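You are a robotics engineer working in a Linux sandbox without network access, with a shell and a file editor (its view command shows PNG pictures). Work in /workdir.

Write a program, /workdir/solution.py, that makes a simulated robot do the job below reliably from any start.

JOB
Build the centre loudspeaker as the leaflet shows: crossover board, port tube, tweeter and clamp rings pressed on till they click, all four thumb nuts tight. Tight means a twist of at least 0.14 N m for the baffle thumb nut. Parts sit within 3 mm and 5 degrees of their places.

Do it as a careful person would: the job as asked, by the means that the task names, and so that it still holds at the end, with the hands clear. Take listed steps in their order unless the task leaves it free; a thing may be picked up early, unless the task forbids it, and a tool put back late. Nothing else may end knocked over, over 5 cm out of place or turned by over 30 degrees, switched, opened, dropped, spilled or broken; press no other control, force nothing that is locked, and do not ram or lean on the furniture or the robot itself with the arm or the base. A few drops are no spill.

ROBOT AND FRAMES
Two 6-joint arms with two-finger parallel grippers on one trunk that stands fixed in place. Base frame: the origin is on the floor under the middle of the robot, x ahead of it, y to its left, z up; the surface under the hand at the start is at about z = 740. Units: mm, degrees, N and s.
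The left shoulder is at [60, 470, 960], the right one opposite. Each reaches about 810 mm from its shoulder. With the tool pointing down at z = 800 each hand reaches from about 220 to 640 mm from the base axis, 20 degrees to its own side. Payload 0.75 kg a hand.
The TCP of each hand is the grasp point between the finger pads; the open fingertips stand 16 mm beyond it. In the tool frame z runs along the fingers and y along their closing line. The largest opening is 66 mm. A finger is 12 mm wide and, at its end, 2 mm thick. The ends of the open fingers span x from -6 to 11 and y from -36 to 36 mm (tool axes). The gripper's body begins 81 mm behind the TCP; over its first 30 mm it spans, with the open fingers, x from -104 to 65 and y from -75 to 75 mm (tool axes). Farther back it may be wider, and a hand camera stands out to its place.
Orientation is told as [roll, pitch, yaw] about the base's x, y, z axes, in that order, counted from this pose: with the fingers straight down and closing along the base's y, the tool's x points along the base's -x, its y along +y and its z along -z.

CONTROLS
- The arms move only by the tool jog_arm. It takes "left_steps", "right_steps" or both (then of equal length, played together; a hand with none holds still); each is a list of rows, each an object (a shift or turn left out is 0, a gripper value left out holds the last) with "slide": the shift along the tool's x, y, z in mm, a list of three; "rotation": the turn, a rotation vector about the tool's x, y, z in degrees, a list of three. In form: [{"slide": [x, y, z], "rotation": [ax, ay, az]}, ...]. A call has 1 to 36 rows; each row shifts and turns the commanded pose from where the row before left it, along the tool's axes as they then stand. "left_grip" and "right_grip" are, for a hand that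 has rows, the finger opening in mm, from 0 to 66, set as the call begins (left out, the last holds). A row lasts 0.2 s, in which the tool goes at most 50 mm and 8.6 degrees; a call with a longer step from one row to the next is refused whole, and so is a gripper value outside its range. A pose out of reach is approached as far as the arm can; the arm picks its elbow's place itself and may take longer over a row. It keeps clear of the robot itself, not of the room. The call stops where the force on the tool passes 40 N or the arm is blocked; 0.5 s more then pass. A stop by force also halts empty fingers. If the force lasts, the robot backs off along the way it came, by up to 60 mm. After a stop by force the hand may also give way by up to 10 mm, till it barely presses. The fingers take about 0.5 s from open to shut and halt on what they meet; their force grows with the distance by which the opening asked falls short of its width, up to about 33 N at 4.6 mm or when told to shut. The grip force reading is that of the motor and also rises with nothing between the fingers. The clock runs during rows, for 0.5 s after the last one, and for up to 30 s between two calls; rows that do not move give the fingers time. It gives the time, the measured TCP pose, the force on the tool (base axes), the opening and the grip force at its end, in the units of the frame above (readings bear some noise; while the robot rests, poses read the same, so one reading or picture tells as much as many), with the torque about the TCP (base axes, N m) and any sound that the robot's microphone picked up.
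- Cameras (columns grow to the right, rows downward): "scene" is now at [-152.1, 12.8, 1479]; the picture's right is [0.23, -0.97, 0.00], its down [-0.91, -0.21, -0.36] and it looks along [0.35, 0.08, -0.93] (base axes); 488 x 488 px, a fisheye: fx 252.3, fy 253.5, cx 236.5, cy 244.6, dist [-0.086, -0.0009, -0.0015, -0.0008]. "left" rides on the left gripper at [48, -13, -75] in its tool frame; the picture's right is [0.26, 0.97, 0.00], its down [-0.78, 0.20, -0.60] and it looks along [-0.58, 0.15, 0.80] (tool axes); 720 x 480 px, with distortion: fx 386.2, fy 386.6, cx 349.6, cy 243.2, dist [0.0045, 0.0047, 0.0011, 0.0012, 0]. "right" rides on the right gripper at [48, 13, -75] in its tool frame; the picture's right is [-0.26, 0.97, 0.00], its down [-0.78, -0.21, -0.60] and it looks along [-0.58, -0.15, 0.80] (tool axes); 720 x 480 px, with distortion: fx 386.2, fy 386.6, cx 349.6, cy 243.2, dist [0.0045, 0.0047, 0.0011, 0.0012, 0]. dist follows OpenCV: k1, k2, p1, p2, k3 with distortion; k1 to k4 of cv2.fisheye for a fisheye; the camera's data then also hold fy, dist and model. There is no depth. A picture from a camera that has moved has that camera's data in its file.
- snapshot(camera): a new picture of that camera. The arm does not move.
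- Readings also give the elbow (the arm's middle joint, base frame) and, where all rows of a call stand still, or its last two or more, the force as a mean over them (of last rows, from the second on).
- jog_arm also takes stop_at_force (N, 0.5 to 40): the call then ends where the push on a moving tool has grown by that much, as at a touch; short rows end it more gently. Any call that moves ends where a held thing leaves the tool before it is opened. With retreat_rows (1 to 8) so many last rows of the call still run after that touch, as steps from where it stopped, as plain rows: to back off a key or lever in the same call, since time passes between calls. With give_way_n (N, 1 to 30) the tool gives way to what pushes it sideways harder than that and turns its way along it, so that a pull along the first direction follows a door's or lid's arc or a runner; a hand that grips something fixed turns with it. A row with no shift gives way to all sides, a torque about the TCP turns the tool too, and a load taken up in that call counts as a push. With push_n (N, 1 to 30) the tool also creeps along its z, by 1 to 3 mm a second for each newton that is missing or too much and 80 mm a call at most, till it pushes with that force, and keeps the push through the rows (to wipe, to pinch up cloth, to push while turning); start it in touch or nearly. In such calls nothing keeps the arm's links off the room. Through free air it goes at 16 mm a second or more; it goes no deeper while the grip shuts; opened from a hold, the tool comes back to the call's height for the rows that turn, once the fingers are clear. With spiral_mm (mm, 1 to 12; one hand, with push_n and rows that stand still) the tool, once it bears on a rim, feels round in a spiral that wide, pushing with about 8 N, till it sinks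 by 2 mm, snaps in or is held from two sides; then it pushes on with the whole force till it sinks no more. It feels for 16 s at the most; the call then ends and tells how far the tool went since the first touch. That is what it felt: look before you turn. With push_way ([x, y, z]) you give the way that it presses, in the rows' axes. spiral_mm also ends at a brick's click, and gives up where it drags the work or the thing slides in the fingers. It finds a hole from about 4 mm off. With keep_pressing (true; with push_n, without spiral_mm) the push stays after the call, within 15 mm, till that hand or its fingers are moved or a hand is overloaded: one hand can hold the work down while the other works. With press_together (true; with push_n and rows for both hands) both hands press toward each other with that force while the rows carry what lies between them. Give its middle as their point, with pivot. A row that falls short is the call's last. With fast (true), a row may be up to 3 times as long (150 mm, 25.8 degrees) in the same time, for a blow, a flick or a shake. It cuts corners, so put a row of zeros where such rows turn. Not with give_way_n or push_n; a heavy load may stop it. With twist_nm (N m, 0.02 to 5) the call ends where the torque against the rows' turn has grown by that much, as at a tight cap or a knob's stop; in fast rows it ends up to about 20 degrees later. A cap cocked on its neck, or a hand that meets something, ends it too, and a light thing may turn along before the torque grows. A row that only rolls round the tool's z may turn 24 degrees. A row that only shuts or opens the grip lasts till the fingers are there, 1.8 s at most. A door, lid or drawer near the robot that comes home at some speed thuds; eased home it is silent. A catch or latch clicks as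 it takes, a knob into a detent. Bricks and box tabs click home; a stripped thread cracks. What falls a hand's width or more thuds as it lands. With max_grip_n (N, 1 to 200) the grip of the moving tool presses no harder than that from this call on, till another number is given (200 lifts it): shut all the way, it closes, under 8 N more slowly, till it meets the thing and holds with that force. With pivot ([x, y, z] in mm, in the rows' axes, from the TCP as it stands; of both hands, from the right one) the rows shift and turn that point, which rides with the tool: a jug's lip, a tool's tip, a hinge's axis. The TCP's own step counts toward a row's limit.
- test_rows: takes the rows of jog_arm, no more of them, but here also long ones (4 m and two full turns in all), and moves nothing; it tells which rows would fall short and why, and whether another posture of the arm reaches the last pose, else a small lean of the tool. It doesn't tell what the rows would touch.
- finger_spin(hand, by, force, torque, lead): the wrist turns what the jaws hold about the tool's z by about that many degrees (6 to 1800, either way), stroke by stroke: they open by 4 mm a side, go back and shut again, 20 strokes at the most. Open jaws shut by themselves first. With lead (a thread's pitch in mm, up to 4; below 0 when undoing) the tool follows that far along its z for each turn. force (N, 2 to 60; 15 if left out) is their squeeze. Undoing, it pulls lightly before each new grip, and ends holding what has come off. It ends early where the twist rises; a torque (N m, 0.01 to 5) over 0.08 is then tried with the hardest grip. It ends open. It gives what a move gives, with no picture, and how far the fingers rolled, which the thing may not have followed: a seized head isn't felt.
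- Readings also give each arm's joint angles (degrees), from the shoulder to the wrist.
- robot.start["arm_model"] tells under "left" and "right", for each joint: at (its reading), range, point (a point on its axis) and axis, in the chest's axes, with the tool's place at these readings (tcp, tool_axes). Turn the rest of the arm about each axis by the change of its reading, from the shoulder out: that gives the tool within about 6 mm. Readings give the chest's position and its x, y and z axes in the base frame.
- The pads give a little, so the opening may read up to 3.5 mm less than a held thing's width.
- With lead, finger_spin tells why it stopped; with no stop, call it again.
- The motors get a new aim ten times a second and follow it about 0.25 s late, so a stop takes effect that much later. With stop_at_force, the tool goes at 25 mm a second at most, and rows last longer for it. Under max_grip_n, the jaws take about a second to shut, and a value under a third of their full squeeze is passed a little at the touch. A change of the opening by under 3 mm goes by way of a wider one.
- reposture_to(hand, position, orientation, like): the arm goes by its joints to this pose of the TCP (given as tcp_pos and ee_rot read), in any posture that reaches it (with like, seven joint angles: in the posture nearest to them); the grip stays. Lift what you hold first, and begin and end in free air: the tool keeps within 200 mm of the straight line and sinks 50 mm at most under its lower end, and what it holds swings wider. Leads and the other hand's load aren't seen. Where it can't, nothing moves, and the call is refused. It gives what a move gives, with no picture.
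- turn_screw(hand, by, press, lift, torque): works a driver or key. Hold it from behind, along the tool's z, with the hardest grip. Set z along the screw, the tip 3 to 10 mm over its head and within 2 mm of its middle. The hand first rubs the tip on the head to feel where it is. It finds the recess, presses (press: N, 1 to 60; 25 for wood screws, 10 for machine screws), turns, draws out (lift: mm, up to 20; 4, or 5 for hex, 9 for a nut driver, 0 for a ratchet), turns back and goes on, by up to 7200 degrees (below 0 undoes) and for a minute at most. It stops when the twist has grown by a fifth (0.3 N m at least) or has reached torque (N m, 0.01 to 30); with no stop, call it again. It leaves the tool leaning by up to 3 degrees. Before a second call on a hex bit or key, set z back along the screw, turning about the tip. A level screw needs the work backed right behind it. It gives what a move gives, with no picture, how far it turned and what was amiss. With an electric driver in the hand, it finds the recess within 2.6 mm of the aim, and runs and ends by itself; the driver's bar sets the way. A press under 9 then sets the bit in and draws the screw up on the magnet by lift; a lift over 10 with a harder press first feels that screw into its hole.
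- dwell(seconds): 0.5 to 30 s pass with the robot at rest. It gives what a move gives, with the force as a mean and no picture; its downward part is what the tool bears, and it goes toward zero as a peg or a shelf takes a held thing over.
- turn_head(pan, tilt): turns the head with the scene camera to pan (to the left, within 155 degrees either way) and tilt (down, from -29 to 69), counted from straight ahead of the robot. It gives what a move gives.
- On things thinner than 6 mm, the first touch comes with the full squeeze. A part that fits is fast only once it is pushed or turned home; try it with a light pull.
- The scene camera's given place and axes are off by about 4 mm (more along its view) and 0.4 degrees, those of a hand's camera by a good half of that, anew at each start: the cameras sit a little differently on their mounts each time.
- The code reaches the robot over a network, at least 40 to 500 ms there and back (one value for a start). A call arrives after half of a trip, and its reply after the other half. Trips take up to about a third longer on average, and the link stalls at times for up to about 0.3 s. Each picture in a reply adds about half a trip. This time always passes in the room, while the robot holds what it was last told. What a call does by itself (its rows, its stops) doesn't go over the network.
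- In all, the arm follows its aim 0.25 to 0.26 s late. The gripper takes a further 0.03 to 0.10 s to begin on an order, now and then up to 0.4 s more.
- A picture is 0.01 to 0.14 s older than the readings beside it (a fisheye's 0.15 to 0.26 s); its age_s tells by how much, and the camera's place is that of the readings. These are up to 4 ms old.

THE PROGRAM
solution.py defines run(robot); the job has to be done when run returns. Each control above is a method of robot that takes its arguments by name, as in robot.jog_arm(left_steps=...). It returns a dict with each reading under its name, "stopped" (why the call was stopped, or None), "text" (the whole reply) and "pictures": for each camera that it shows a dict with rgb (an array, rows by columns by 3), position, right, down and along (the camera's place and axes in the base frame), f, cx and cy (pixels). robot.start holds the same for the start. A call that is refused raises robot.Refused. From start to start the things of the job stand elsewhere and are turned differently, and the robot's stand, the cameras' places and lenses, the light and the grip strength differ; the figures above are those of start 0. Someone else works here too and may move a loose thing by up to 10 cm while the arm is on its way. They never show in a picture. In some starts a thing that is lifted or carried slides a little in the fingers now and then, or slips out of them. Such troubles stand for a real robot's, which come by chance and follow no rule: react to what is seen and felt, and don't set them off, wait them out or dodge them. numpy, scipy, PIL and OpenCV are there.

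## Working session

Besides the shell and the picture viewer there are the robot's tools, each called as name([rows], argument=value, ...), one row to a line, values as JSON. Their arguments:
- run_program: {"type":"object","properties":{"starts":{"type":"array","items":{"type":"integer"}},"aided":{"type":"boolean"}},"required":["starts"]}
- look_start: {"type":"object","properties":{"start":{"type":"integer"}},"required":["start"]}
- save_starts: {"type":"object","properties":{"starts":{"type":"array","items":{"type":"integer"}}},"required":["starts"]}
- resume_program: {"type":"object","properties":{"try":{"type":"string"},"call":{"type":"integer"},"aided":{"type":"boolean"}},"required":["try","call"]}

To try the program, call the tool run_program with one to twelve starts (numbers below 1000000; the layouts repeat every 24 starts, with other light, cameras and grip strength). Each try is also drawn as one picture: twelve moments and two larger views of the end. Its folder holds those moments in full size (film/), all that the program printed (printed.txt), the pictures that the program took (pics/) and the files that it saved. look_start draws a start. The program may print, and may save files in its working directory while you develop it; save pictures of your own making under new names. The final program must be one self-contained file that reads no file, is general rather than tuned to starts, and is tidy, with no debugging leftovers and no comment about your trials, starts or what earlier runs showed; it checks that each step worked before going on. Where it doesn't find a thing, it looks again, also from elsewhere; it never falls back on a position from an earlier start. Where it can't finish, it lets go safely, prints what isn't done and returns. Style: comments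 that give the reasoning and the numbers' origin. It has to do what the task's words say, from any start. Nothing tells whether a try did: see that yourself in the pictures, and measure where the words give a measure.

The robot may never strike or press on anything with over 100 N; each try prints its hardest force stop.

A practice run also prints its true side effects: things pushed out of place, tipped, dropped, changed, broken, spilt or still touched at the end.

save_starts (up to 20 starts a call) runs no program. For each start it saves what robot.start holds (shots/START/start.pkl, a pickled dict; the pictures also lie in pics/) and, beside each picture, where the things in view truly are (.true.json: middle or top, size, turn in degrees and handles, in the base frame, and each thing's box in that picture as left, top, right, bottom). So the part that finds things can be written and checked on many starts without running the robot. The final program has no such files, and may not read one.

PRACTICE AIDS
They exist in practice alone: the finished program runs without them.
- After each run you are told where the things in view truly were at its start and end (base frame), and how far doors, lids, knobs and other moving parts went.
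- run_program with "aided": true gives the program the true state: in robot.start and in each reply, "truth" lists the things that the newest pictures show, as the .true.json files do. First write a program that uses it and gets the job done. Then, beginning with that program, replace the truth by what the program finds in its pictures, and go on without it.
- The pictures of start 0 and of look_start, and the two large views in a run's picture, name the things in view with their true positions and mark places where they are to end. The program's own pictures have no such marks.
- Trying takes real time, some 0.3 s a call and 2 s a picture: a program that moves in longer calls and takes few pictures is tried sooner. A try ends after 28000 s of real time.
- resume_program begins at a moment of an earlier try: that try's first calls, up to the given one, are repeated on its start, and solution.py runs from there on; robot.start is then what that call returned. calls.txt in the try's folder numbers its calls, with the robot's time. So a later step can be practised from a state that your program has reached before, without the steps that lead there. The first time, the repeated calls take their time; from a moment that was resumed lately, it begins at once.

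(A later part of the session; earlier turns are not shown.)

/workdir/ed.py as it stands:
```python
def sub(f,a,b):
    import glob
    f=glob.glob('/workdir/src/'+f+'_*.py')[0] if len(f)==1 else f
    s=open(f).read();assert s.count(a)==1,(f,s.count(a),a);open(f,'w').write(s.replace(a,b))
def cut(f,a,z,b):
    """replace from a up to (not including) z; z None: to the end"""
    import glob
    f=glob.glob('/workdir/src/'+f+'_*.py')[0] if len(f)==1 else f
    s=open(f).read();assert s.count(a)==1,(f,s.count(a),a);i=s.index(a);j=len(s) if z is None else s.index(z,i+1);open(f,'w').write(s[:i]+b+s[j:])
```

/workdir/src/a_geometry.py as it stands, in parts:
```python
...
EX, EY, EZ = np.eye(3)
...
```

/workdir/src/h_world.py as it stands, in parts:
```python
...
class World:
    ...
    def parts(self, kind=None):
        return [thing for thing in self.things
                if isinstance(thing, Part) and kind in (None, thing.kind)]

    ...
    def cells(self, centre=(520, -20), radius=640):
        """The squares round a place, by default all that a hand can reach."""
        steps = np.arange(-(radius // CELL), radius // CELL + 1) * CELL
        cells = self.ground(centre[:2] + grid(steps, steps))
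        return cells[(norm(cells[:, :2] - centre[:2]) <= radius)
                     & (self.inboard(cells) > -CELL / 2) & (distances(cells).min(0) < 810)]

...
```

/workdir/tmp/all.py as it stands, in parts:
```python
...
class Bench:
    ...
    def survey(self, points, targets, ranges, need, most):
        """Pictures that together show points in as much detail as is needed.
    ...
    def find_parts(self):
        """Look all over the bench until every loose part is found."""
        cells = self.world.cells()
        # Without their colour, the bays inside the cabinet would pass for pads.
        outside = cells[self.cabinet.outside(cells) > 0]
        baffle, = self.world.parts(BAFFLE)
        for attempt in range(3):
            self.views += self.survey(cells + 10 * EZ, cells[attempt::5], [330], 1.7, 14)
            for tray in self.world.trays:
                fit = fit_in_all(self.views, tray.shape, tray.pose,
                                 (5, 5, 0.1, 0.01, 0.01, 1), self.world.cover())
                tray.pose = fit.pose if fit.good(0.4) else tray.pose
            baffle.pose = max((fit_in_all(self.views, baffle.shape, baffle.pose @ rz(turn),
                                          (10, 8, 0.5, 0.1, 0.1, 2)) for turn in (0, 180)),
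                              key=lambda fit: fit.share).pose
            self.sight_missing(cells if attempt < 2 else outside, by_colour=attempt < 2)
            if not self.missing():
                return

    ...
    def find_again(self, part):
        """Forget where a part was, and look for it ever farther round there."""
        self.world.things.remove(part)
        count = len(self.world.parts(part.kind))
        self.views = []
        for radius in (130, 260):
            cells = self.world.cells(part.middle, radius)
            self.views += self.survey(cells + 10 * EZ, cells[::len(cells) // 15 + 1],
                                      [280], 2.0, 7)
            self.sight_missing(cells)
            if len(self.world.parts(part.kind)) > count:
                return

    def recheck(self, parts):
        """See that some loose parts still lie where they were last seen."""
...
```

```bash
cd /workdir && cat src/i_arm.py
```

```text
# ----------------------------------------------------------------------------
# One arm. Poses here are the true ones of the fingers, not the readings.
# ----------------------------------------------------------------------------

# The joints' ranges, less a margin. The elbow and the wrist stay bent: near a
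# straight one, friction alone reads as a force that stops the arm.
JOINT_RANGE = np.array([(-120, 120), (-60, 69.5), (34, 158), (-120, 120),
                        (14, 123), (-172, 172)]).T
REACH = 580.0  # of the wrist from the shoulder; the elbow is then at 45 degrees
TRUNK = 195.0, 845.0  # x and z of the corner of the robot's body, plus 30 mm
CRUISE = TABLE + STUD_TOP + 40  # the height at which all on the bench is cleared
ROW = np.array([45.0, 8.0])  # a row's shift and turn, just inside the limits
STIFFNESS = np.array([1.9, 3.6, 6.5, 1.0, 3.5, 0.2])  # of the joints, in N m a degree


def dead_band(joints):
    """How far the command runs ahead of each joint, turning down and up.

    The figures come from stepping each joint to and fro. The shoulder's
    friction and sag grow with the moment of the arm's weight.
    """
    out = norm(links("left", joints)[4][:2, 3] - shoulder("left")[:2]) / REACH
    return (np.array([-0.19, -1.7 - 1.35 * out ** 2, -0.68, -0.15, -0.05, -0.14]),
            np.array([0.19, 0.15 - 0.3 * out ** 2, -0.2, 0.15, 0.12, 0.14]))


class Arm:
    def __init__(self, robot, side, calibration, world):
        self.robot = robot
        self.side = side
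        self.calibration = calibration
        self.world = world
        self.mount = calibration.mounts[side]  # the camera, seen from the fingers
        self.load = None  # the thing in the fingers
        self.hold = None  # and its pose in the tool's frame
        self.sample = View(robot.start["pictures"][side])  # its lens and its tints
        self.clicked = False  # whether the last sound of a catch was it taking
        self.take(robot.start)
        self.relax()

    # -- Readings --

    def take(self, reply):
        self.joints = inverse(self.side, read_pose(self.side, reply))
        self.gap = reply[self.side + "_finger_gap"]
        self.force = np.array(reply[self.side + "_force"])
        if reply.get("stopped"):
            self.relax()
        self.twist = -read_pose(self.side, reply)[:3, 2] @ reply[self.side + "_moment"]
        for sound in re.findall("click|snap|pop", str(reply.get("heard"))):
            self.clicked = sound != "pop"
        if self.load:
            self.load.pose = self.pose() @ self.hold
            if self.gap < EMPTY:
                part, self.load = self.load, None
                raise Lost(part, "slipped out of the fingers")
        return reply

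    def relax(self):
        """Tell where the command is after a stop, from the joints' torques."""
        torques = -np.degrees(jacobian(self.side, self.joints)[:3].T @ self.force) / 1000
        down, up = dead_band(self.joints)
        lead = (down + up) / 2
        for n in (1, 2):
            # Friction bears up to 2 N m; within it, play makes a joint softer.
            excess = torques[n] - 2.0
            lead[n] = up[n] + excess / STIFFNESS[n] / (1 if excess > 0 else 0.7)
        self.aim = self.joints + lead

    def pose(self, joints=None):
        joints = self.joints if joints is None else joints
        return self.calibration.camera(self.side, joints) @ inv(self.mount)

    def look(self):
        """A picture from the hand camera, with its calibrated pose."""
        view = View(self.robot.snapshot(camera=self.side)["pictures"][self.side])
        self.joints = inverse(self.side,
                              view.given @ inv(self.calibration.mounts[self.side]))
        view.side, view.joints, view.wood = self.side, self.joints, self.sample.wood
        view.camera = self.calibration.camera(self.side, self.joints)
        view.free = clear_of_fingers(view, self.mount, self.gap)
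        return view

    def find_fingers(self, views):
        """Learn where the camera sits from the open fingers in its pictures."""
        mount = self.calibration.mounts[self.side] @ motion(
            self.calibration.errors[self.side][6])
        shifts = []
        for view in views:
            view = copy.copy(view)
            view.camera, view.free = mount, np.ones_like(view.free)
            fit = view.locate(finger_shape(self.gap), np.eye(4),
                              (1.5, 1.5, 1.5, 0.01, 0.01, 0.01))
            if fit.good(0.7):
                shifts.append(fit.pose[:3, 3])
        if shifts:
            self.mount = shift(*-np.median(shifts, axis=0)) @ mount
        self.sample.free = clear_of_fingers(self.sample, self.mount, OPEN)

    def preview(self, pose):
        """A view that tells what the open hand would have in sight from a pose."""
        self.sample.camera = pose @ self.mount
        return self.sample

    # -- Planning --

    def solve(self, pose):
        """The joint readings at which the fingers truly have a pose."""
        asked = pose
        for _ in range(5):
            joints = inverse(self.side, asked, JOINT_RANGE[0, 2] + 2)
            asked = pose @ inv(self.pose(joints)) @ forward(self.side, joints)
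        return joints

    def stretch(self, pose):
        return norm(pose[:3, 3] - HAND * pose[:3, 2] - shoulder(self.side))

    def reaches(self, pose, extra=0.0):
        """Whether a pose is in reach, with some room for corrections."""
        if self.stretch(pose) > REACH + extra or (pose[0, 3] < TRUNK[0] + 135 and (
                self.points(pose, 40)[:, ::2] < TRUNK).all(1).any()):
            return False

        def spare(joints):
            return np.minimum(joints - JOINT_RANGE[0], JOINT_RANGE[1] - joints)

        # Only near a limit is it worth reckoning with this arm's own errors.
        rough = (spare(inverse(self.side, pose)) / (3, 3, 3, 12, 8, 12)).min()
        return rough > 1 or rough > -0.5 and bool(
            (spare(self.solve(pose)) > (1, 1, 1, 5, 2, 5)).all())

    def effort(self, pose):
        """A cost that grows as the arm stretches and the wrist twists."""
        joints = inverse(self.side, pose)
        return (max(self.stretch(pose) - 500, 0) / 40) ** 2 + abs(joints[3]) / 40 \
            + (joints[5] / 130) ** 2

    def points(self, pose, gap=None, margin=0.0):
        """Points on the gripper at a pose, and on what it holds."""
        points = gripper_points(self.side, round(self.gap if gap is None else gap), margin)
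        if self.load and gap is None:
            points = np.vstack([points,
                                apply(self.hold, self.load.shape.samples[:, :3])])
        return apply(pose, points)

    def raised(self, pose, by):
        """The pose higher up, and drawn in as far as the reach demands."""
        pose = shift(z=by) @ pose
        wrist = pose[:3, 3] - HAND * pose[:3, 2] - shoulder(self.side)
        excess = norm(wrist[:2]) - np.sqrt((REACH + 6) ** 2 - wrist[2] ** 2)
        return shift(*-unit(wrist[:2]) * max(excess, 0)) @ pose

    def backed(self, pose, by):
        """The pose drawn back along the fingers."""
        return self.raised(pose @ shift(z=-by), 0)

    def line(self, start, goal, step=15.0):
        """Joints along a straight line between two poses."""
        change = difference(goal, start)
        count = int(max(norm(change[:3]), 3 * norm(change[3:])) / step) + 1
        return [self.solve(moved(start, change * (n + 1) / count))
                for n in range(count)]

    def sweep(self, start, goal):
        """Joints that turn evenly from start to goal, a row apart."""
        count = int(np.abs(goal - start).max() / ROW[1]) + 1
        while True:
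            path = np.linspace(start, goal, count + 1)
            poses = [forward(self.side, joints) for joints in path]
            most = max((norm(difference(*pair).reshape(2, 3)) / ROW).max()
                       for pair in zip(poses, poses[1:]))
            if most < 0.95:
                return list(path[1:])
            count = int(count * most / 0.95) + 1

    def route(self, goal):
        """A way to a pose that keeps clear of all that is on the bench."""
        def clearance(path):
            return min(self.world.clearance(self.points(self.pose(joints)),
                                            (self.load,)) for joints in path)

        start, end = self.pose(), self.solve(goal)
        direct = self.sweep(self.joints, end)
        if clearance(np.linspace(self.joints, end, 2 * len(direct) + 1)) > 25:
            return direct
        routes = []
        for extra, fold in ((0, 0), (40, 0), (40, 25), (90, 45)):
            up, over = (self.raised(pose, max(
                CRUISE + extra - self.points(pose)[:, 2].min(), 0))
                for pose in (start, goal))
            ends = self.solve(up), self.solve(over)
            middle = np.mean(ends, 0) + fold * np.array([0, -0.8, 1, 0, -0.2, 0])
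            across = self.sweep(ends[0], middle) + self.sweep(middle, ends[1])
            routes.append((clearance(across), self.line(start, up, 35) + across
                           + self.line(over, goal, 25)))
            if routes[-1][0] > 22:
                break
        room, path = max(routes, key=lambda route: route[0])
        if room < 8:
            raise Trouble(f"the {self.side} hand has no free way")
        return path

    # -- Moving --

    def jog(self, aims, grip=None, rest=0, **options):
        """Send the command through some joint values, then rest some rows."""
        rows, reply = [], None
        last = forward(self.side, self.aim)
        for aim in aims:
            aim = np.clip(aim, *JOINT_RANGE)
            change = difference(forward(self.side, aim), last)
            count = int((norm(change.reshape(2, 3)) / ROW).max()) + 1
            for _ in range(count):
                step = both_axes(last).T @ change / count
                rows.append({"slide": step[:3].tolist(), "rotation": step[3:].tolist()})
                last = moved(last, change / count)
            self.aim = aim
        rows += [{}] * rest
        if grip is not None:
            options[self.side + "_grip"] = float(grip)
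        for first in range(0, len(rows), 36):
            options[self.side + "_steps"] = rows[first:first + 36]
            reply = self.take(self.robot.jog_arm(**options))
            if reply["stopped"]:
                break
        return reply

    def follow(self, path, push=None, touching=False, **options):
        """Move through joint values, leading each joint by its dead band.

        With push, the joints' springs are also wound up by the torques that
        press straight down with that many newtons.
        """
        aims, before = [], self.joints
        resting = np.clip(self.aim - before, *dead_band(before))[1]
        for joints in path:
            down, up = dead_band(joints)
            change = joints - before
            lead = down + (up - down) * np.clip(0.5 + change / 0.15, 0, 1)
            # The shoulder's band is wide: it is not crossed for a trifle.
            if push is not None or change[1] > 0.03:
                resting = up[1]
            elif change[1] < -0.2:
                resting = down[1]
            lead[1] = resting
            if push:
                lead -= push * np.degrees(jacobian(self.side, joints)[2]) / 1000 / STIFFNESS
            aims.append(joints + lead)
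            before = joints
        reply = self.jog(aims, **options)
        if not touching and push is None and not reply["stopped"]:
            # The command wanders by about half a millimetre a call. In free
            # air, the miss tells where it has got to.
            self.aim = self.joints + np.clip(
                self.aim - self.joints + 0.4 * (self.joints - before), down - 0.4, up + 0.4)
        return reply

    def roll(self, angle, **options):
        """Turn about the line from the wrist to the fingertips, by the wrist alone."""
        start, axis = forward(self.side, self.joints), unit(TIP + HAND * EZ)
        return self.follow([inverse(self.side, start @ motion(np.r_[0, 0, 0, axis * part], TIP))
                            for part in np.linspace(0, angle, int(abs(angle) / 7.5) + 2)[1:]],
                           touching=True, **options)

    def roll_left(self, way=1):
        """How far the wrist can still roll, clockwise or the other way."""
        return JOINT_RANGE[1, 5] - 6 + way * SIDES[self.side] * self.joints[5]

    def grip(self, opening):
        return self.jog([], grip=np.clip(opening, 0, OPEN), rest=1)

    def ease(self):
        """Unwind the joints' springs, so that the hand presses on nothing."""
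        self.jog([self.joints + np.mean(dead_band(self.joints), axis=0)])

    def travel(self, goal, **options):
        """Go to a pose in free air."""
        for _ in range(3):
            reply = self.follow(self.route(goal), rest=1, **options)
            if not reply["stopped"]:
                return
        raise Trouble(f"the {self.side} arm was stopped: {reply['stopped']}")

    def glide(self, goal, step=8.0, **options):
        """Go to a pose near by on a straight line."""
        return self.follow(self.line(self.pose(), goal, step), **options)

    def miss(self, goal, point=TIP):
        """The step by which a point of the tool is short of its goal."""
        return difference(goal @ shift(*point), self.pose() @ shift(*point))

    def creep(self, goal, backs, way=EZ):
        """Near a pose in steps, each making good the last one's miss; False if stopped."""
        return not any(self.glide(shift(*way * back) @ goal)["stopped"] for back in backs)

    def park(self):
        """Go out of the other arm's way and out of the head's view."""
        self.travel(flat_pose(300, 540 * SIDES[self.side], 1040) @ DOWN)

    def facing(self, target, yaw, tilt, distance, pixel=(350, 140)):
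        """The pose that shows a point at a pixel, in the gap of the fingers.

        The fingers lean away from the shoulder by tilt.
        """
        out = heading(np.subtract(target, shoulder(self.side)))
        pose = rz(out) @ ry(-tilt) @ rz(yaw) @ DOWN
        ray = unit([(pixel[0] - 350) / 386, (pixel[1] - 243) / 386, 1])
        return shift(*(target - apply(pose @ self.mount, ray * distance))) @ pose
```

```bash
cd /workdir && python3 - <<'E'
from ed import *
sub('k','''        for attempt in range(3):
            self.views += self.survey(cells + 10 * EZ, cells[attempt::5], [330], 1.7, 14)
''','''        for attempt in range(4):
            if attempt % 2:  # the older pictures would outvote a part moved meanwhile
                self.views = []
            self.views += self.survey(cells + 10 * EZ, cells[attempt::5], [330], 1.7, 14)
''')
sub('k','''            if len(self.world.parts(part.kind)) > count:
                return
''','''            if len(self.world.parts(part.kind)) > count:
                return
        self.find_parts()
''')
E
grep -n "rx(" src/* | head; cat src/a_geometry.py src/f_parts.py
```

```text
src/a_geometry.py:26:def rx(angle):
import collections
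import contextlib
import copy
import functools
import itertools
import re

import cv2
import numpy as np
from scipy.spatial.transform import Rotation

# ----------------------------------------------------------------------------
# Geometry. Poses are 4 x 4 matrices; lengths are mm and angles degrees.
# ----------------------------------------------------------------------------

EX, EY, EZ = np.eye(3)


def rot(vector):
    """Pose that turns by a rotation vector."""
    pose = np.eye(4)
    pose[:3, :3] = cv2.Rodrigues(np.radians(np.asarray(vector, float)))[0]
    return pose


def rx(angle):
    return rot(EX * angle)


def ry(angle):
    return rot(EY * angle)


def rz(angle):
    return rot(EZ * angle)


def shift(x=0.0, y=0.0, z=0.0):
    pose = np.eye(4)
    pose[:3, 3] = x, y, z
    return pose


def inv(pose):
    out = np.eye(4)
    out[:3, :3] = pose[:3, :3].T
    out[:3, 3] = -out[:3, :3] @ pose[:3, 3]
    return out


def apply(pose, points):
    return np.asarray(points, float) @ pose[:3, :3].T + pose[:3, 3]


def norm(vectors):
    return np.linalg.norm(vectors, axis=-1)


def unit(vectors):
    vectors = np.asarray(vectors, float)
    return vectors / np.maximum(norm(vectors), 1e-9)[..., None]


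def wrap(angle, period=360.0):
    return (angle + period / 2) % period - period / 2


def heading(vector):
    return float(np.degrees(np.arctan2(vector[1], vector[0])))


def turn_of(pose):
    return Rotation.from_matrix(pose[:3, :3]).as_rotvec(degrees=True)


def tilt_of(pose):
    """Angle between the pose's z axis and the z axis of its parent frame."""
    return float(np.degrees(np.arccos(np.clip(pose[2, 2], -1, 1))))


def swing(start, end):
    """The smallest rotation vector that takes one direction into another."""
    axis = np.cross(unit(start), unit(end))
    angle = np.degrees(np.arctan2(norm(axis), unit(start) @ unit(end)))
    return unit(axis) * angle


def motion(step, about=(0, 0, 0)):
    """Pose of a six-vector: a shift, and a turn about a point."""
    pose = rot(step[3:6])
    about = np.asarray(about, float)
    pose[:3, 3] = about + step[:3] - pose[:3, :3] @ about
    return pose


def moved(pose, step):
    """The pose shifted, and turned about its own origin, in parent axes."""
    return motion(np.asarray(step, float), pose[:3, 3]) @ pose


def difference(goal, pose):
    """The six-vector for which moved(pose, step) is goal."""
    return np.r_[goal[:3, 3] - pose[:3, 3], turn_of(goal @ inv(pose))]


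def flat_pose(x, y, z, yaw=0.0):
    return shift(x, y, z) @ rz(yaw)


def levelled(pose, z=None):
    """The pose with its tilt taken out, and put at height z if given."""
    return flat_pose(*pose[:2, 3], pose[2, 3] if z is None else z,
                     heading(pose[:, 0]))


def lever(offset):
    """Maps a six-vector about one point to one about a point at offset."""
    out = np.eye(6)
    out[:3, 3:] = np.radians(np.cross(np.eye(3), offset).T)
    return out


def both_axes(pose):
    """The pose's rotation, for six-vectors."""
    return np.kron(np.eye(2), pose[:3, :3])


def grid(*axes):
    """All combinations of the given values, one to a row."""
    return np.array(list(itertools.product(*axes)), float)


def batched(function, rows):
    """A function's results for many rows, reckoned in batches to spare memory."""
    return np.concatenate([function(some)
                           for some in np.array_split(rows, len(rows) // 4000 + 1)])


def span(low, high, step):
    """Evenly spaced values from low to high, at most step apart."""
    return np.linspace(low, high, int(np.ceil(abs(high - low) / step)) + 1)


# ----------------------------------------------------------------------------
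# The things of the job, each with its origin in the middle of its underside.
# The sizes are measured from calibrated hand-camera pictures of the parts.
# ----------------------------------------------------------------------------

TABLE = 740.0
RIM = 74.9  # the height of the cabinet's walls
FLOOR = 9.5  # and that of its floor
STUDS = grid((-134.2, 134.2), (-44.1, 44.1))
STUD_TOP = 96.0
FRONT = RIM + 9.0  # the height of the baffle's face
# The baffle's openings along its middle: x and radius.
PORT_HOLE, TWEETER_HOLE = (-104.1, 13.15), (14.0, 16.15)
WOOFER_HOLES = (-46.0, 23.6), (74.0, 23.6)
TRAY_FLOOR = 6.0
# The driver tray's nests (x, y, radius), and the panel tray's bars (xs, ys).
NESTS = (85, 78, 22), (85, -10, 22), (85, -88, 16.5), (-5, -88, 19.5)
BARS = ((-130, -124), (20, 130)), ((124, 130), (20, 130)), ((24, 42), (-100, -30))
BAR_TOP = 18.0


def cabinet_shape():
    """The open cabinet; its x points away from the terminals."""
    shape = Shape(4.0)
    shape.rectangle((-145, 145), (-54.9, 54.9), RIM, step=8)
    shape.rectangle((-136.4, 136.4), (-46.25, 46.25), RIM, step=6)
    shape.box((-145, 145), (-55, 55), (0, FLOOR))
    shape.box((-157, -145), (-18, 18), (24, 36))  # terminals
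    for sign in (-1, 1):
        shape.box((-145, 145), (sign * 46.25, sign * 54.9), (0, RIM))
        shape.box((sign * 136.4, sign * 145), (-54.9, 54.9), (0, RIM))
        for x in (-83.1, -67.0):  # rails
            shape.box((x - 3.1, x + 3.1), (sign * 42, sign * 46.25), (10, 71), DARK)
        for x in (5, 55):  # posts
            shape.circle((x, sign * 20, 14.4), 4.5, PALE)
    for x in (-58.5, -11.5, 71.5, 118.5):  # ribs
        shape.box((x - 2.2, x + 2.2), (-46.25, 46.25), (10, 13.9), DARK)
    for stud in STUDS:
        shape.cone(stud, (RIM + 6, STUD_TOP - 1.5), 2.9, ANY)
        shape.circle((*stud, STUD_TOP), 2.1, facing=1)
        signs = np.r_[np.sign(stud), 1]
        inner, outer = signs * (125.3, 35.25, RIM), signs * (136.4, 46.25, 0)
        shape.box(*zip(inner, outer))  # corner block
        shape.line(inner, (outer[0], inner[1], RIM), -signs * EY)
        shape.line(inner, (inner[0], outer[1], RIM), -signs * EX)
    return shape


def rim_shape():
    """The cabinet as the head sees it: a bright rim round shaded walls."""
    shape = Shape(8.0)
    shape.rectangle((-136, 136), (-46, 46), RIM, DARK)
    shape.rectangle((-145, 145), (-55, 55), RIM, LIGHT)
    shape.rectangle((-145, 145), (-55, 55), 0, DARK)
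    shape.box((-145, 145), (-55, 55), (0, RIM - 1))
    return shape


def tray_shape(x, y, nests=(), bars=()):
    """A tray of these half sizes; its first box is its floor."""
    shape = Shape(8.0)
    for *centre, radius in nests:
        shape.cone(centre, (TRAY_FLOOR, 13), radius)
    shape.rectangle((-x, x), (-y, y), 8, GREY)
    shape.box((-x, x), (-y, y), (0, TRAY_FLOOR))
    for bar in bars:
        shape.box(*bar, (TRAY_FLOOR, BAR_TOP))
    for sign in (-1, 1):
        shape.box((sign * (x - 3), sign * x), (-y, y), (0, 8))
        shape.box((-x, x), (sign * (y - 3), sign * y), (0, 8))
    return shape


def edge_shape():
    """The bench's front edge, against the darker floor."""
    shape = Shape(10.0)
    shape.line((0, -300, 0), (0, 300, 0), -EX, LIGHT)
    return shape


def leaflet_shape():
    """The leaflet on its stand, leaning back along x from its bottom edge."""
    shape = Shape(10.0)
    corners = [(0, -210, 3), (0, 210, 3), (120, 210, 262), (120, -210, 262)]
    for n, outward in enumerate((-EZ, EY, EZ, -EY)):
        shape.line(corners[n], corners[(n + 1) % 4], outward, PALE)
    for part in np.arange(10) / 10:
        shape.box((120 * part + 13, 190), (-209, 209), (0, 262 * part + 26))
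    return shape


def baffle_shape(top):
    """A plate with the baffle's holes: the baffle, or the cabinet under it."""
    shape = Shape(2.0)
    shape.box((-145, 145), (-55, 55), (0, top), DARK, 6)
    for x, radius in (PORT_HOLE, TWEETER_HOLE, *WOOFER_HOLES):
        shape.circle((x, 0, top), radius)
    for stud in STUDS:
        if top == FRONT:
            shape.cone(stud, (FRONT + 1, STUD_TOP - 1.5), 2.9, ANY)
            shape.circle((*stud, STUD_TOP), 2.1, facing=1)
        else:
            shape.circle((*stud, top), 3.5)
    return shape


def board_shape():
    shape = Shape(2.0)
    shape.box((-31.1, 31.1), (-26.1, 26.1), (0, 1.4), GREEN, 3)
    for hole in ((25, 20), (25, -20), (-25, -20)):
        shape.circle((*hole, 1.4), 2.4, np.negative(GREEN))
    shape.cone((-4, -4), (1.4, 22), 13.5)  # coil
    shape.circle((-4, -4, 22), 14.05, PALE)
    shape.box((19.2, 27), (-11, 11), (1.4, 8.7))  # resistor
    shape.rectangle((19.2, 27), (-11, 11), 8.7, PALE)
    shape.box((-16, 8), (15, 24), (1.4, 10.5))  # capacitor
    return shape


def brace_shape():
    """A frame round a window, with its corners cut off."""
    shape = Shape(2.5)
    shape.rectangle((-4, 4), (-42, 42), 64)
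    for sign in (-1, 1):
        post, bar = sign * 26.4, 32 + sign * 16.5
        shape.box((-4, 4), (post, sign * 45.5), (3.5, 60.5))
        shape.box((-4, 4), (-42, 42), (bar, 32 + sign * 32))
        for x in (-4, 4):
            shape.line((x, sign * 45.5, 8), (x, sign * 45.5, 60.5),
                       (np.sign(x), sign, 0), corner=True)
            shape.line((x, post, 15.5), (x, post, 48.5), -sign * EY)
            shape.line((x, -post, bar), (x, post, bar), -sign * EZ)
    return shape


def pad_shape():
    shape = Shape(3.0)
    shape.box((-19.8, 19.8), (-43.9, 43.9), (0.5, 21.6), ANY, 8)
    shape.rectangle((-19.8, 19.8), (-43.9, 43.9), 21.6)
    return shape


def round_shape(drums, circles=()):
    """A turned part: drums (heights, radii, colour), circles (z, radius, colour)."""
    shape = Shape(min(2.0, np.max(drums[-1][1]) / 8))
    for drum in drums:
        shape.drum(*drum)
    for z, radius, colour in circles:
        shape.circle((0, 0, z), radius, colour)
    return shape


def hollow_shape(drums, circles, depth):
    """A turned part whose top lets one see that far into it."""
    shape = round_shape(drums, circles)
    centre, (low, high), radii = shape.cones.pop()
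    shape.cone(centre, (low, high - depth), radii)
    return shape


class Kind:
    """A sort of part: how it looks, how it is taken and where it belongs.

    paint    bounds on brightness, green over red and blue over red, each as a
             multiple of the bench's wood, that hold at the points of face
    grip     where the fingertips close on it, and width its thickness there
    seats    its places in the cabinet's frame
    entry    how far above its seat it first meets the rim that guides it
    crown    the radius at which its top is pressed, if it is a part that clicks
    period   the turn about z after which it looks the same; 0 if it is round
    tips     the turns about y by which it can lie tipped over
    """

    def __init__(self, name, shape, grip, width, seats, entry, crown=None, period=0,
                 body=None, paint=((0, 9),) * 3, face=None, flat_sided=False, tips=()):
        self.name, self.shape, self.body = name, shape, body or shape
        self.grip, self.width = np.array(grip, float), width
        self.seats, self.entry, self.crown = [shift(*seat) for seat in seats], entry, crown
        self.period, self.flat_sided, self.tips = period, flat_sided, tips
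        self.top = self.body.bounds[1][2]
        self.size = np.ptp(self.body.bounds, axis=0).max()
        self.paint = np.array(paint, float).T
        self.face = np.array([grip] if face is None else face, float)


def round_kind(name, drums, circles, depth=0.0, **rest):
    return Kind(name, hollow_shape(drums, circles, depth), body=round_shape(drums),
                width=2 * drums[-1][1], **rest)


def around(radius, z, step=60):
    return [apply(rz(angle), (radius, 0, z)) for angle in range(0, 360, step)]


CABINET = cabinet_shape()
CLOSED_CABINET = baffle_shape(FRONT)
BOARD = Kind("crossover board", board_shape(), grip=(-4, -4, 12.5), width=27.5,
             seats=[(30, 0, 14.4)], entry=4.5, crown=9, period=360,
             paint=((0.3, 1.1), (1.27, 9), (0, 9)),
             face=[(-26, -8, 1), (-26, 18, 1), (15, 19, 1), (15, -20, 1), (-12, -23, 1)])
BRACE = Kind("window brace", brace_shape(), grip=(0, 0, 52), width=8,
             seats=[(-75, 0, FLOOR)], entry=65, period=180, flat_sided=True, tips=(10, -10),
             paint=((0.3, 1.2), (0, 1), (0, 0.97)), face=grid([0], span(-38, 38, 16), [60]))
PAD = Kind("felt pad", pad_shape(), grip=(0, 0, 11), width=40,
           seats=[(-35, 0, FLOOR), (95, 0, FLOOR)], entry=65, period=180, flat_sided=True,
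           paint=((0.5, 1.15), (1.07, 1.26), (1.3, 9)),
           face=grid((-11, 11), (-32, 0, 32), [22]))
# The baffle is taken by the web between two openings, near its middle.
BAFFLE = Kind("baffle", baffle_shape(9.0), grip=(-12.25, 0, -3), width=22.5,
              seats=[(0, 0, RIM)], entry=STUD_TOP - RIM, period=360, flat_sided=True)
NUT = round_kind(
    "thumb nut", [((0, 4.7), 7.0, ANY), ((4.7, 13.5), 10.0, ANY)],
    [(0, 3.8, DULL), (14, 3.8, DULL), (14, 9.5, ANY)], grip=(0, 0, 3.5),
    seats=[(*stud, FRONT) for stud in STUDS[[0, 3, 1, 2]]], entry=STUD_TOP - FRONT,
    tips=(53, 90, 180))
TWEETER = round_kind(
    "tweeter", [((1, 14), 15.3, DARK), ((14, 24.7), 19.3, ANY)],
    [(24.9, 14.0, ANY), (21, 9.4, DARK)], 5, grip=(0, 0, 13),
    seats=[(TWEETER_HOLE[0], 0, FRONT - 16)], entry=16, crown=16.5,
    paint=((0, 0.65), (0, 1.3), (1.15, 9)), face=around(4, 22), tips=(72, 180))
TUBE = round_kind(
    "port tube", [((1.5, 46), 12.5, DARK), ((46, 54), 17.0, DARK)],
    [(54, 11.0, DARK)], grip=(0, 0, 42),
    seats=[(PORT_HOLE[0], 0, FRONT - 45)], entry=45, crown=14,
    paint=((0, 0.65), (0, 1.3), (1.15, 9)), face=around(10, 50), tips=(85, 180))
WOOFER = round_kind(
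    "woofer", [((0, 16), 15.9, ANY), ((16, 34), (15.5, 23), DARK), ((34, 42), 27.0, ANY)],
    [(42, 23.45, DARK), (39.7, 19.5, YELLOW), (34.7, 6.9, np.negative(YELLOW))], 7.5,
    grip=(0, 0, 32), seats=[(x, 0, FRONT - 34) for x, _ in WOOFER_HOLES], entry=34,
    paint=((0.5, 9), (0.88, 9), (0, 0.8)), face=around(13, 37), tips=(72, 180))
RING = round_kind(
    "clamp ring", [((0, 12), 29.7, ANY)], [(12, 23.75, DARK)], grip=(0, 0, 3),
    seats=[(x, 0, FRONT) for x, _ in WOOFER_HOLES], entry=8, crown=26.7,
    paint=((0.9, 9), (0, 9), (1.15, 9)), face=around(26.5, 12), tips=(90, 180))
RING.body.bore = 23.75
KINDS = BOARD, BRACE, PAD, BAFFLE, NUT, TWEETER, TUBE, WOOFER, RING  # the leaflet's order
```

```bash
cd /workdir && cat src/j_grasps.py src/l_handling.py
```

```text
# ----------------------------------------------------------------------------
# Ways to hold a part. Leaning the hand about its closing line adds reach.
# ----------------------------------------------------------------------------

# Beyond about 50 degrees the hand camera or its bracket meets the bench.
LEANS = (0, 10, -10, 20, -20, 30, -30, 38, -38, 44, -44, 50, -50)
# How far the fingers open beyond the part, the room that they then keep from
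# other things, and the cost of having to do with so little.
ROOM_TO_TAKE = ((22, 5.0, 0.0), (13, 3.0, 1.5), (9, 1.0, 5.0))
ROOM_TO_LEAVE = ((9, 4.0, 0.0), (6, 2.0, 1.0), (4, 0.5, 3.0))

Grasp = collections.namedtuple("Grasp", "cost arm tool gap")


def leaning(lean, along=0.0):
    """The tool's pose that has its fingertips at the origin, or along beside it."""
    # A leaning finger reaches deepest with one corner, so that is what counts.
    return ry(lean) @ DOWN @ shift(*-TIP - EX * (np.clip(-lean / 8, -3.3, 3.3) + along))


def upright_grasp(kind, yaw, lean):
    """The tool's pose in the frame of a part that stands upright."""
    # Long parts are taken off centre, to bring their near end into view.
    return shift(*kind.grip) @ rz(yaw) @ leaning(lean, -9 * (kind in (BRACE, PAD)))


def judge(arm, part, tool, rooms, cost, sag=3.0):
    """The grasp with the most room that a tool pose allows, if it allows any.

    Fingers that shut on a tray's rim swing the tray round, so they must pass
    over it even if they are lower than planned by sag.
    """
    for spare, margin, extra in rooms:
        gap = min(part.kind.width + spare, OPEN)
        if arm.world.clearance(arm.points(tool, gap, margin), (part,), 2) <= 0:
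            continue
        shutting = np.vstack([arm.points(tool, opening, margin)
                              for opening in span(part.kind.width, gap, 6)]) - sag * EZ
        shutting = shutting[shutting[:, 2] < TABLE + BAR_TOP + 2]
        if (arm.world.from_kerbs(shutting) > 0.43 * sag).all():
            blind = not arm.preview(tool @ shift(z=-45)).shows(
                apply(tool, [TIP]), arm.world.cover(part))[0]
            # A step that has to be done again is better done in another way.
            repeats = sum(norm(difference(tool, other)) < 25 for other in arm.world.tried)
            return Grasp(cost + extra + 8 * blind + 4 * repeats, arm, tool, gap)
    return None


def grasps(arms, part, pose, rooms, leans=LEANS, sag=3.0):
    """For each way to hold an upright part at a pose, the cheapest grasp.

    The ways are keyed so that a part taken by one can be put down by the
    grasp with the same key at another pose.
    """
    kind, options = part.kind, []
    yaws = (90, 270) if kind.flat_sided else range(0, 360, 15)
    for arm, yaw, lean in itertools.product(arms, yaws, leans):
        tool = pose @ upright_grasp(kind, yaw, lean)
        if arm.reaches(tool):
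            key = arm.side, lean, kind.period and yaw % kind.period
            # Leaning toward the camera's side shows the part too much edge on.
            cost = arm.effort(tool) + abs(lean) / 8 + max(-lean, 0) / 10
            options.append((cost, key, arm, tool))
    best = {}
    for cost, key, arm, tool in sorted(options, key=lambda option: option[0]):
        if key not in best or cost < best[key].cost:
            grasp = judge(arm, part, tool, rooms, cost, sag)
            if grasp and (key not in best or grasp.cost < best[key].cost):
                best[key] = grasp
    return best


def tipped_grasps(arms, part, pose):
    """The grasps that close along the axis about which a part has tipped over."""
    middle = apply(pose, EZ * np.mean(part.shape.cones[-1][1]))  # of its widest drum
    middle[2] = max(middle[2], arms[0].world.ground([middle])[0, 2] + 7)
    found = []
    for arm, yaw, lean in itertools.product(arms, (-90, 90), LEANS):
        tool = (flat_pose(*middle, heading(pose[:, 1]) + yaw) @ ry(lean) @ DOWN
                @ shift(*3 * EZ - TIP))
        if arm.reaches(tool):
            found.append(judge(arm, part, tool, ROOM_TO_TAKE,
                               arm.effort(tool) + (lean / 20) ** 2))
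    return [grasp for grasp in found if grasp]


def best_pair(takes, leaves):
    """The cheapest pair of grasps that hold the part in the same way."""
    return min(((takes[key], leaves[key]) for key in takes if key in leaves),
               key=lambda pair: pair[0].cost + pair[1].cost, default=None)


# ----------------------------------------------------------------------------
# Picking parts up and putting them down on the bench.
# ----------------------------------------------------------------------------


class Handling(Bench):
    def watch(self, arm, part, aside):
        """Bring a loose part's pose up to date from a new picture."""
        def improve(pose, spread, margin):
            fit = view.locate(part.kind.shape, pose, leeway(part.kind, pose, *spread),
                              self.world.cover(part))
            return fit if fit.good(best.share + margin, max(0.9 * best.count, 30)) else best

        view, best = arm.look(), Fit(part.pose)
        # A long part fits fairly well some way along itself too, so the search goes on.
        for spread in (aside, 9, 4):
            if not best.good(0.9):
                best = improve(best.pose if best.good() else part.pose, (spread, 0.4), 0.03)
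        for lean in (0, *BRACE.tips) if part.kind is BRACE else ():  # the play in its holder
            best = improve(levelled(best.pose) @ ry(lean), (5, 0.4), 0.05)
        if not best.good(0.72):  # it may have come to lie on the edge of something
            best = improve(best.pose, (aside, 3, 5), 0.12)
        # The farther it seems to have gone, the more of its edges must show.
        jump = norm(difference(best.pose, part.pose)[:5])
        print('  watch %.2f' % best.share, best.count, difference(best.pose, part.pose).round(1)[[0, 1, 2, 5]], N())  #DBG
        if not best.good(min(0.5 + jump / 60, 0.75)) or jump > 35:
            raise Lost(part, "is no longer where it lay")
        part.pose = best.pose

    def grab(self, part, grasp):
        """Shut the fingers on a part, looking at it on the way."""
        arm = self.use(grasp.arm)
        hold = inv(grasp.tool) @ part.pose
        self.world.tried.append(grasp.tool)
        arm.travel(arm.backed(grasp.tool, 60 + 20 * self.in_cabinet(part)), grip=OPEN)
        self.watch(arm, part, 3)
        arm.grip(grasp.gap)
        arm.glide(arm.backed(part.pose @ inv(hold), 26))
        self.watch(arm, part, 1)
        tool, part.origin = part.pose @ inv(hold), part.pose
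        if arm.creep(tool, (15, 5, 2), -tool[:3, 2]):
            arm.glide(tool, push=0)
            if arm.miss(tool)[2] > 2.5:  # the shoulder has slipped too far
                arm.glide(tool)
        print('  pick', part.name, arm.side, 'lean', round(180 - tilt_of(tool)), 'gap', grasp.gap, 'miss', arm.miss(tool).round(1)[:3], N())  #DBG
        self.views = []
        if norm(arm.miss(tool)[:3]) < 4.5:
            arm.grip(0)
        if not -5.5 < arm.gap - part.kind.width < 3.5:  # the pads give by up to 3.5 mm
            self.let_go(arm, grasp.gap)
            if part.missed:
                raise Lost(part, "is not where it seems to be")
            part.missed = True
            raise Trouble(f"the fingers did not get the {part.name}")
        # The fingers centre the part between them; the rest of the miss stays.
        slip = apply(inv(arm.pose()), apply(tool, TIP)) - TIP
        arm.load, arm.hold = part, shift(slip[0], 0, slip[2]) @ hold

    def in_cabinet(self, part):
        return self.cabinet.outside(part.middle) < 0

    def pick(self, part, grasp):
        """Take a part and lift it."""
        arm = grasp.arm
        self.grab(part, grasp)
        arm.glide(arm.raised(arm.pose(), 35 + 45 * self.in_cabinet(part)), 6)
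        self.check_hold(arm, fresh=True)

    def check_hold(self, arm, fresh=False):
        """See how the part sits in the fingers now, and return the picture.

        Edges behind it can mislead, so unless a fresh measure is asked for,
        the old one stands while it fits about as well.
        """
        part, view = arm.load, arm.look()
        tool = arm.pose()
        pose = tool @ arm.hold
        best = old = view.fit(part.kind.shape, pose, np.full(6, 0.03), reaches=(2, 2))
        # It slides along the pads, and turns most easily about the closing line.
        carry = lever(pose[:3, 3] - apply(tool, TIP)) @ both_axes(tool)
        # The brace is seen edge on, and the pads tell its plane better than the picture.
        play = 0.25 if part.kind is BRACE else 1.0
        for scale in (1, 3, 7):
            slide, rock = 1.2 * scale ** 0.7, play * scale ** 0.5
            spread = covariance((slide, play / 2, slide, 0.8 * rock, 2.0 * scale, rock))
            fit = view.locate(part.kind.shape, pose, carry @ spread @ carry.T)
            if fit.good(best.share + (-0.05 if fresh and best is old else 0.15), 20):
                best = fit
            if best.good(0.6, 20):
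                break
        print('  hold %.2f %.2f' % (old.share, best.share), best.count, 'gap', arm.gap, difference(inv(tool) @ best.pose, arm.hold).round(1) if best is not old else '', N())  #DBG
        if not best.good(0.35, 15):
            raise Askew(f"the {part.name} sits askew in the fingers")
        if best is not old:
            part.pose, arm.hold = best.pose, inv(tool) @ best.pose
        return view

    def let_go(self, arm, gap, back=30):
        """Open the fingers and draw them back."""
        arm.load = None
        arm.grip(gap)
        arm.glide(arm.backed(arm.pose(), back), 6)

    def put_down(self, arm, pose, gap):
        """Set the held part down on the bench."""
        part = arm.load
        arm.travel(shift(z=25) @ pose @ inv(arm.hold))
        with contextlib.suppress(Askew):
            self.check_hold(arm)
        tool = pose @ inv(arm.hold)
        arm.creep(tool, (8, 3))
        arm.glide(shift(z=-2) @ tool, 2, push=0)
        self.let_go(arm, gap)
        part.pose = pose

    def room_for(self, part, stance, places):
        """How far a part in a stance would be from all else, at some places."""
        hull = cv2.convexHull(np.float32(apply(stance, part.shape.samples[:, :3])[:, :2]))[:, 0]
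        hull = (hull[::len(hull) // 12 + 1] if part.kind.period
                else np.array(around(norm(hull).max(), 0, 30))[:, :2])
        outline = placed(places, np.vstack([hull, (hull + np.roll(hull, 1, 0)) / 2, hull / 3]))
        room = np.minimum(self.world.inboard(outline) - 15,
                          self.world.from_kerbs(outline + 7 * EZ) + 5)
        for thing in self.world.things:
            if thing in self.world.trays:
                inside = np.sign(thing.outside(self.world.ground(places)))[:, None]
                room = np.minimum(room, inside * thing.outside(outline) + 6)
            elif thing is not part:
                room = np.minimum(room, thing.outside(outline) - thing.shape.bounds[1][2] / 8)
        return room.min(1)

    def spots(self, part, stance, sides, wish):
        """Free places for a part that some arms reach, the best first.

        wish gives the cost of places for what is to come after.
        """
        low, high = sorted(tray.pose[1, 3] for tray in self.world.trays)
        places = grid(span(240, 660, 10), span(low - 100, high + 100, 10),
                      range(0, 180, 15) if part.kind.period else [0])
        points = self.world.ground(places)
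        room = batched(functools.partial(self.room_for, part, stance), places)
        if self.world.fitted(BAFFLE) and part.kind in (NUT, TUBE):
            # Small parts can change hands on the baffle, between its openings.
            ledges = apply(self.cabinet.pose, grid((-80, -12, 40), (-37, 37), [FRONT]))
            points, places = np.vstack([points, ledges]), np.vstack([places, ledges * (1, 1, 0)])
            room = np.r_[room, np.full(len(ledges), 13)]
        apart = distances(points)[[side in sides for side in SIDES]].min(0)
        cost = (lean_for(apart) / 8 + wish(points) - np.minimum(room, 30) / 12
                + norm(points - part.middle) / 200)
        tried = []
        for n in np.argsort(cost)[room[np.argsort(cost)] > 12]:
            if all(norm(places[n] - other) > 28 for other in tried):
                tried.append(places[n])
                yield flat_pose(*points[n], places[n, 2])
            if len(tried) == 40:
                return

    def landings(self, part, takes, wish, stance=np.eye(4)):
        """Ways to put a part down in a stance: the take, its pose and the opening."""
        sides = {take.arm.side for take in takes}
        for spot in self.spots(part, stance, sides, wish) if takes else ():
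            options = []
            for take, turn in itertools.product(
                    takes, range(0, 360, 180 if part.kind.period else 20)):
                pose = spot @ rz(turn) @ stance
                tool = pose @ inv(part.pose) @ take.tool
                lean = 180 - tilt_of(tool)
                if lean < max(LEANS) + 3 and take.arm.reaches(tool):
                    options.append((take.cost + take.arm.effort(tool) + (lean / 20) ** 2,
                                    take, pose, tool))
            for _, take, pose, tool in sorted(options, key=lambda option: option[0]):
                leave = judge(take.arm, part, tool, ROOM_TO_LEAVE[:2], 0)
                if leave:
                    yield take, pose, leave.gap
                    if tilt_of(stance) < 25:
                        break

    def carry(self, part, ways):
        """Move a part in the first of some ways; False if there is none."""
        for take, pose, gap in ways:
            print('carry', part.name, part.middle.round(), round(tilt_of(part.pose)), '->', pose[:3, 3].round(), round(tilt_of(pose)), N())  #DBG
            self.pick(part, take)
            self.put_down(take.arm, pose, gap)
            return True
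        return False

    def takes(self, part):
        """The grasps for carrying a part; higher up beside a tray's rim or in a nest."""
        if not part.upright:
            return tipped_grasps(self.arms, part, part.pose) if part.kind.tips else []
        for higher, sag in ((0, 3), (3.5, 3), (5, 0)):
            found = grasps(self.arms, part, shift(z=higher) @ part.pose, ROOM_TO_TAKE, sag=sag)
            if found:
                break
        return list(found.values())

    def move_aside(self, part, wish, useful=lambda pose: True):
        """Carry a part to a better place; False if there is no way.

        One that has tipped over is stood up on the way, or else turned so
        that the next move can do it.
        """
        if part.upright:
            return self.carry(part, (way for way in self.landings(part, self.takes(part), wish)
                                     if useful(way[1])))
        # Let go within 12 degrees of a stance, a part falls into it by itself.
        # One that is upside down can be tipped toward any side.
        tip = tilt_of(part.pose)
        for stance, short, spin in itertools.product((0, *part.kind.tips), (0, 12),
                                                     [30] * 12 if tip > 160 else [0]):
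            if not -5 < tip - stance - short < 2 * max(LEANS):
                continue
            part.pose = part.pose @ rz(spin)
            ways = self.landings(part, self.takes(part), wish, lying(part.kind, stance + short))
            if self.carry(part, (way for way in ways
                                 if not stance or self.can_turn_on(part, way[1]))):
                part.pose = (part.pose @ inv(lying(part.kind, stance + short))
                             @ lying(part.kind, stance))
                return True
        return False

    def can_turn_on(self, part, pose):
        """Whether a tipped part could be taken from well toward its top."""
        return any(tilt_of(inv(pose) @ grasp.tool @ DOWN) < tilt_of(pose) - 36
                   for grasp in tipped_grasps(self.arms, part, pose))

    def can_pull(self, part, hand, pull):
        """Whether the points of a hand and a part have room to slide some way."""
        outline = apply(part.pose, part.shape.samples[:, :3]) + 2 * EZ
        swept = np.vstack([np.vstack([hand, outline]) + share * pull
                           for share in np.linspace(0.15, 1, 7)])
        return (self.world.clearance(swept, (part,)) > 0
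                and self.world.inboard(outline + pull).min() > 20)

    def fetch(self, part):
        """Drag a part in from the end of the reach, pinched short of its middle."""
        arm = self.arms[distances(part.middle).argmin()]
        out = heading(part.middle - shoulder(arm.side))
        # The pads still hold a fifth of its width short, on a slope of 24 degrees.
        for short in (0, 5, 5 + part.kind.width / 5):
            pose = shift(*apply(rz(out), (-short, 0, 2))) @ part.pose
            takes = (grasps([arm], part, pose, ROOM_TO_TAKE, range(-60, 62, 2)).values()
                     if part.upright else tipped_grasps([arm], part, pose))
            for far, take, turn in itertools.product(
                    (70, 45, 25), sorted(takes, key=lambda take: take.cost), (0, 30, -30)):
                pull = -far * rz(out + turn)[:3, 0]
                if self.can_pull(part, arm.points(take.tool, take.gap), pull):
                    print('fetch', part.name, part.middle.round(), pull.round(), short, N())  #DBG
                    self.grab(part, take)
                    arm.creep(shift(z=2) @ arm.pose(), np.linspace(0.2, 1, 5), pull)
                    self.let_go(arm, take.gap)
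                    part.pose = shift(*pull) @ part.origin
                    return True
        return False

    def rake(self, part):
        """Pull a part that no hand can close on toward the robot, from behind."""
        foot = self.world.ground([part.middle])[0]
        outline = apply(part.pose, part.shape.samples[:, :3])
        gap, options = min(part.kind.size / 2, 30), []
        for arm, turn, lean, yaw, far in itertools.product(
                self.arms, span(-80, 80, 20), span(0, 42, 7), (0, 180), (90, 60, 35)):
            out = heading(foot - shoulder(arm.side))
            way = rz(out + turn)[:3, 0]
            behind = ((outline - foot) @ (way + EZ * np.tan(np.radians(lean)))).max() + 12
            tool = (flat_pose(*foot + behind * way + 5 * EZ, out + turn + yaw)
                    @ leaning(lean if yaw else -lean))
            if arm.reaches(tool):
                options.append((lean / 2 - far * np.cos(np.radians(turn)), arm, tool, -far * way))
        for _, arm, tool, pull in sorted(options, key=lambda option: option[0]):
            hand = arm.points(tool, gap, 3.0)
            if self.world.clearance(hand) > 0 and self.can_pull(part, hand, pull):
                print('rake', part.name, part.middle.round(), pull.round(), round(180 - tilt_of(tool)), N())  #DBG
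                seen = inv(part.pose) @ tool
                self.use(arm).travel(arm.backed(tool, 75), grip=OPEN)
                self.watch(arm, part, 3)
                tool = part.pose @ seen
                arm.glide(shift(z=part.kind.top + 10) @ tool, grip=gap)
                arm.creep(tool, (8, 2, 0))
                arm.creep(tool, np.linspace(0.2, 1, 5), pull)
                arm.glide(shift(*-unit(pull) * 8) @ arm.pose())
                arm.glide(arm.raised(arm.pose(), part.kind.top + 20))
                part.pose = shift(*pull - 8 * unit(pull)) @ part.pose
                self.find_again(part)
                return True
        return False

    def unblock(self, part):
        """Move away a neighbour that keeps the hands from a part."""
        if self.takes(part):
            return False
        others = [other for other in self.world.loose() if other is not part]
        with self.world.supposing(less=others):
            takes = self.takes(part)
        for take in sorted(takes, key=lambda take: take.cost)[:3]:
            hand = take.arm.points(take.tool, take.gap, 3.0)
            for other in others:
                if other.distance(hand) <= 0 and self.move_aside(other, away_from(hand[::20])):
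                    return True
        return False

    def free_hands(self):
        """Put down whatever a hand still holds."""
        for arm in self.arms:
            part = arm.load
            if part:
                held = [Grasp(0, arm, arm.pose(), OPEN)]
                for _, pose, gap in itertools.chain(*(
                        self.landings(part, held, near(arm.side), lying(part.kind, tip))
                        for tip in (0, *part.kind.tips))):
                    self.put_down(arm, pose, gap)
                    break
                else:
                    self.put_down(arm, part.origin, part.kind.width + 6)


def lean_for(distance):
    """About how far a hand must lean to reach that far from its shoulder."""
    return np.maximum(distance - (REACH - 30), 0) / np.radians(HAND)


def near(side):
    """A wish for places where that arm can take a part with its hand upright."""
    return lambda points: lean_for(norm((points - shoulder(side))[:, :2])) / 4


def away_from(avoided):
    """A wish for places at least 80 mm from some points."""
    return lambda points: np.maximum(
        80 - norm((points[:, None] - avoided)[..., :2]).min(1), 0)
```

```bash
cd /workdir && cat runs/02[0-7]_*/printed.txt runs/01[5-9]_*/printed.txt 2>/dev/null | grep "^Trying" | sort | uniq -c | sort -rn | head -40; grep -l "no longer where it stood" runs/*/out.txt runs/*/printed.txt; cat lint.py; grep -n "rx(" *.py | grep -v solution | cut -d: -f1 | sort -u | tr '\n' ' '
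```

```text
     11 Trying again: the thumb nut is not between the fingers.
      5 Trying again: the cabinet is no longer where it stood.
      3 Trying again: the thumb nut slipped out of the fingers.
      3 Trying again: the felt pad is no longer where it lay.
      1 Trying again: the woofer slipped out of the fingers.
      1 Trying again: the woofer has turned too far in the fingers.
      1 Trying again: the thumb nut is no longer where it lay.
      1 Trying again: the left arm was stopped: stopped in row 10 (left hand): the force on the tool passed its limit at 59 N (the readings are from after the stop); the commanded pose is now the measured one.
      1 Trying again: the left arm was stopped: stopped in row 10 (left hand): the force on the tool passed its limit at 40 N (the readings are from after the stop); the commanded pose is now the measured one.
      1 Trying again: the fingers did not get the thumb nut.
      1 Trying again: the clamp ring is no longer where it lay.
      1 Trying again: the clamp ring has turned too far in the fingers.
runs/023_start2/out.txt
runs/024_start3/out.txt
runs/025_start26/out.txt
runs/025_start30/out.txt
runs/025_start33/out.txt
runs/025_start34/out.txt
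runs/026_start45/printed.txt
runs/026_start46/printed.txt
import ast,sys,builtins,re,glob
src=''.join(l for f in sorted(glob.glob('/workdir/src/*.py')) for l in open(f) if '#DBG' not in l);t=ast.parse(src)
defs=set();uses=set()
for n in ast.walk(t):
    if isinstance(n,(ast.FunctionDef,ast.ClassDef)): defs.add(n.name)
    elif isinstance(n,ast.Name): (uses if isinstance(n.ctx,ast.Load) else defs).add(n.id)
    elif isinstance(n,ast.arg): defs.add(n.arg)
    elif isinstance(n,ast.alias): defs.add((n.asname or n.name).split('.')[0])
    elif isinstance(n,ast.ExceptHandler) and n.name: defs.add(n.name)
ld={n.attr for n in ast.walk(t) if isinstance(n,ast.Attribute) and isinstance(n.ctx,ast.Load)}
st={n.attr for n in ast.walk(t) if isinstance(n,ast.Attribute) and not isinstance(n.ctx,ast.Load)}
print('undefined',uses-defs-set(dir(builtins)));print('unused',(defs|st)-uses-ld)
print('long',[(i+1,len(l)) for i,l in enumerate(src.splitlines()) if len(l)>99],len(src.splitlines()))
base0.py 
```

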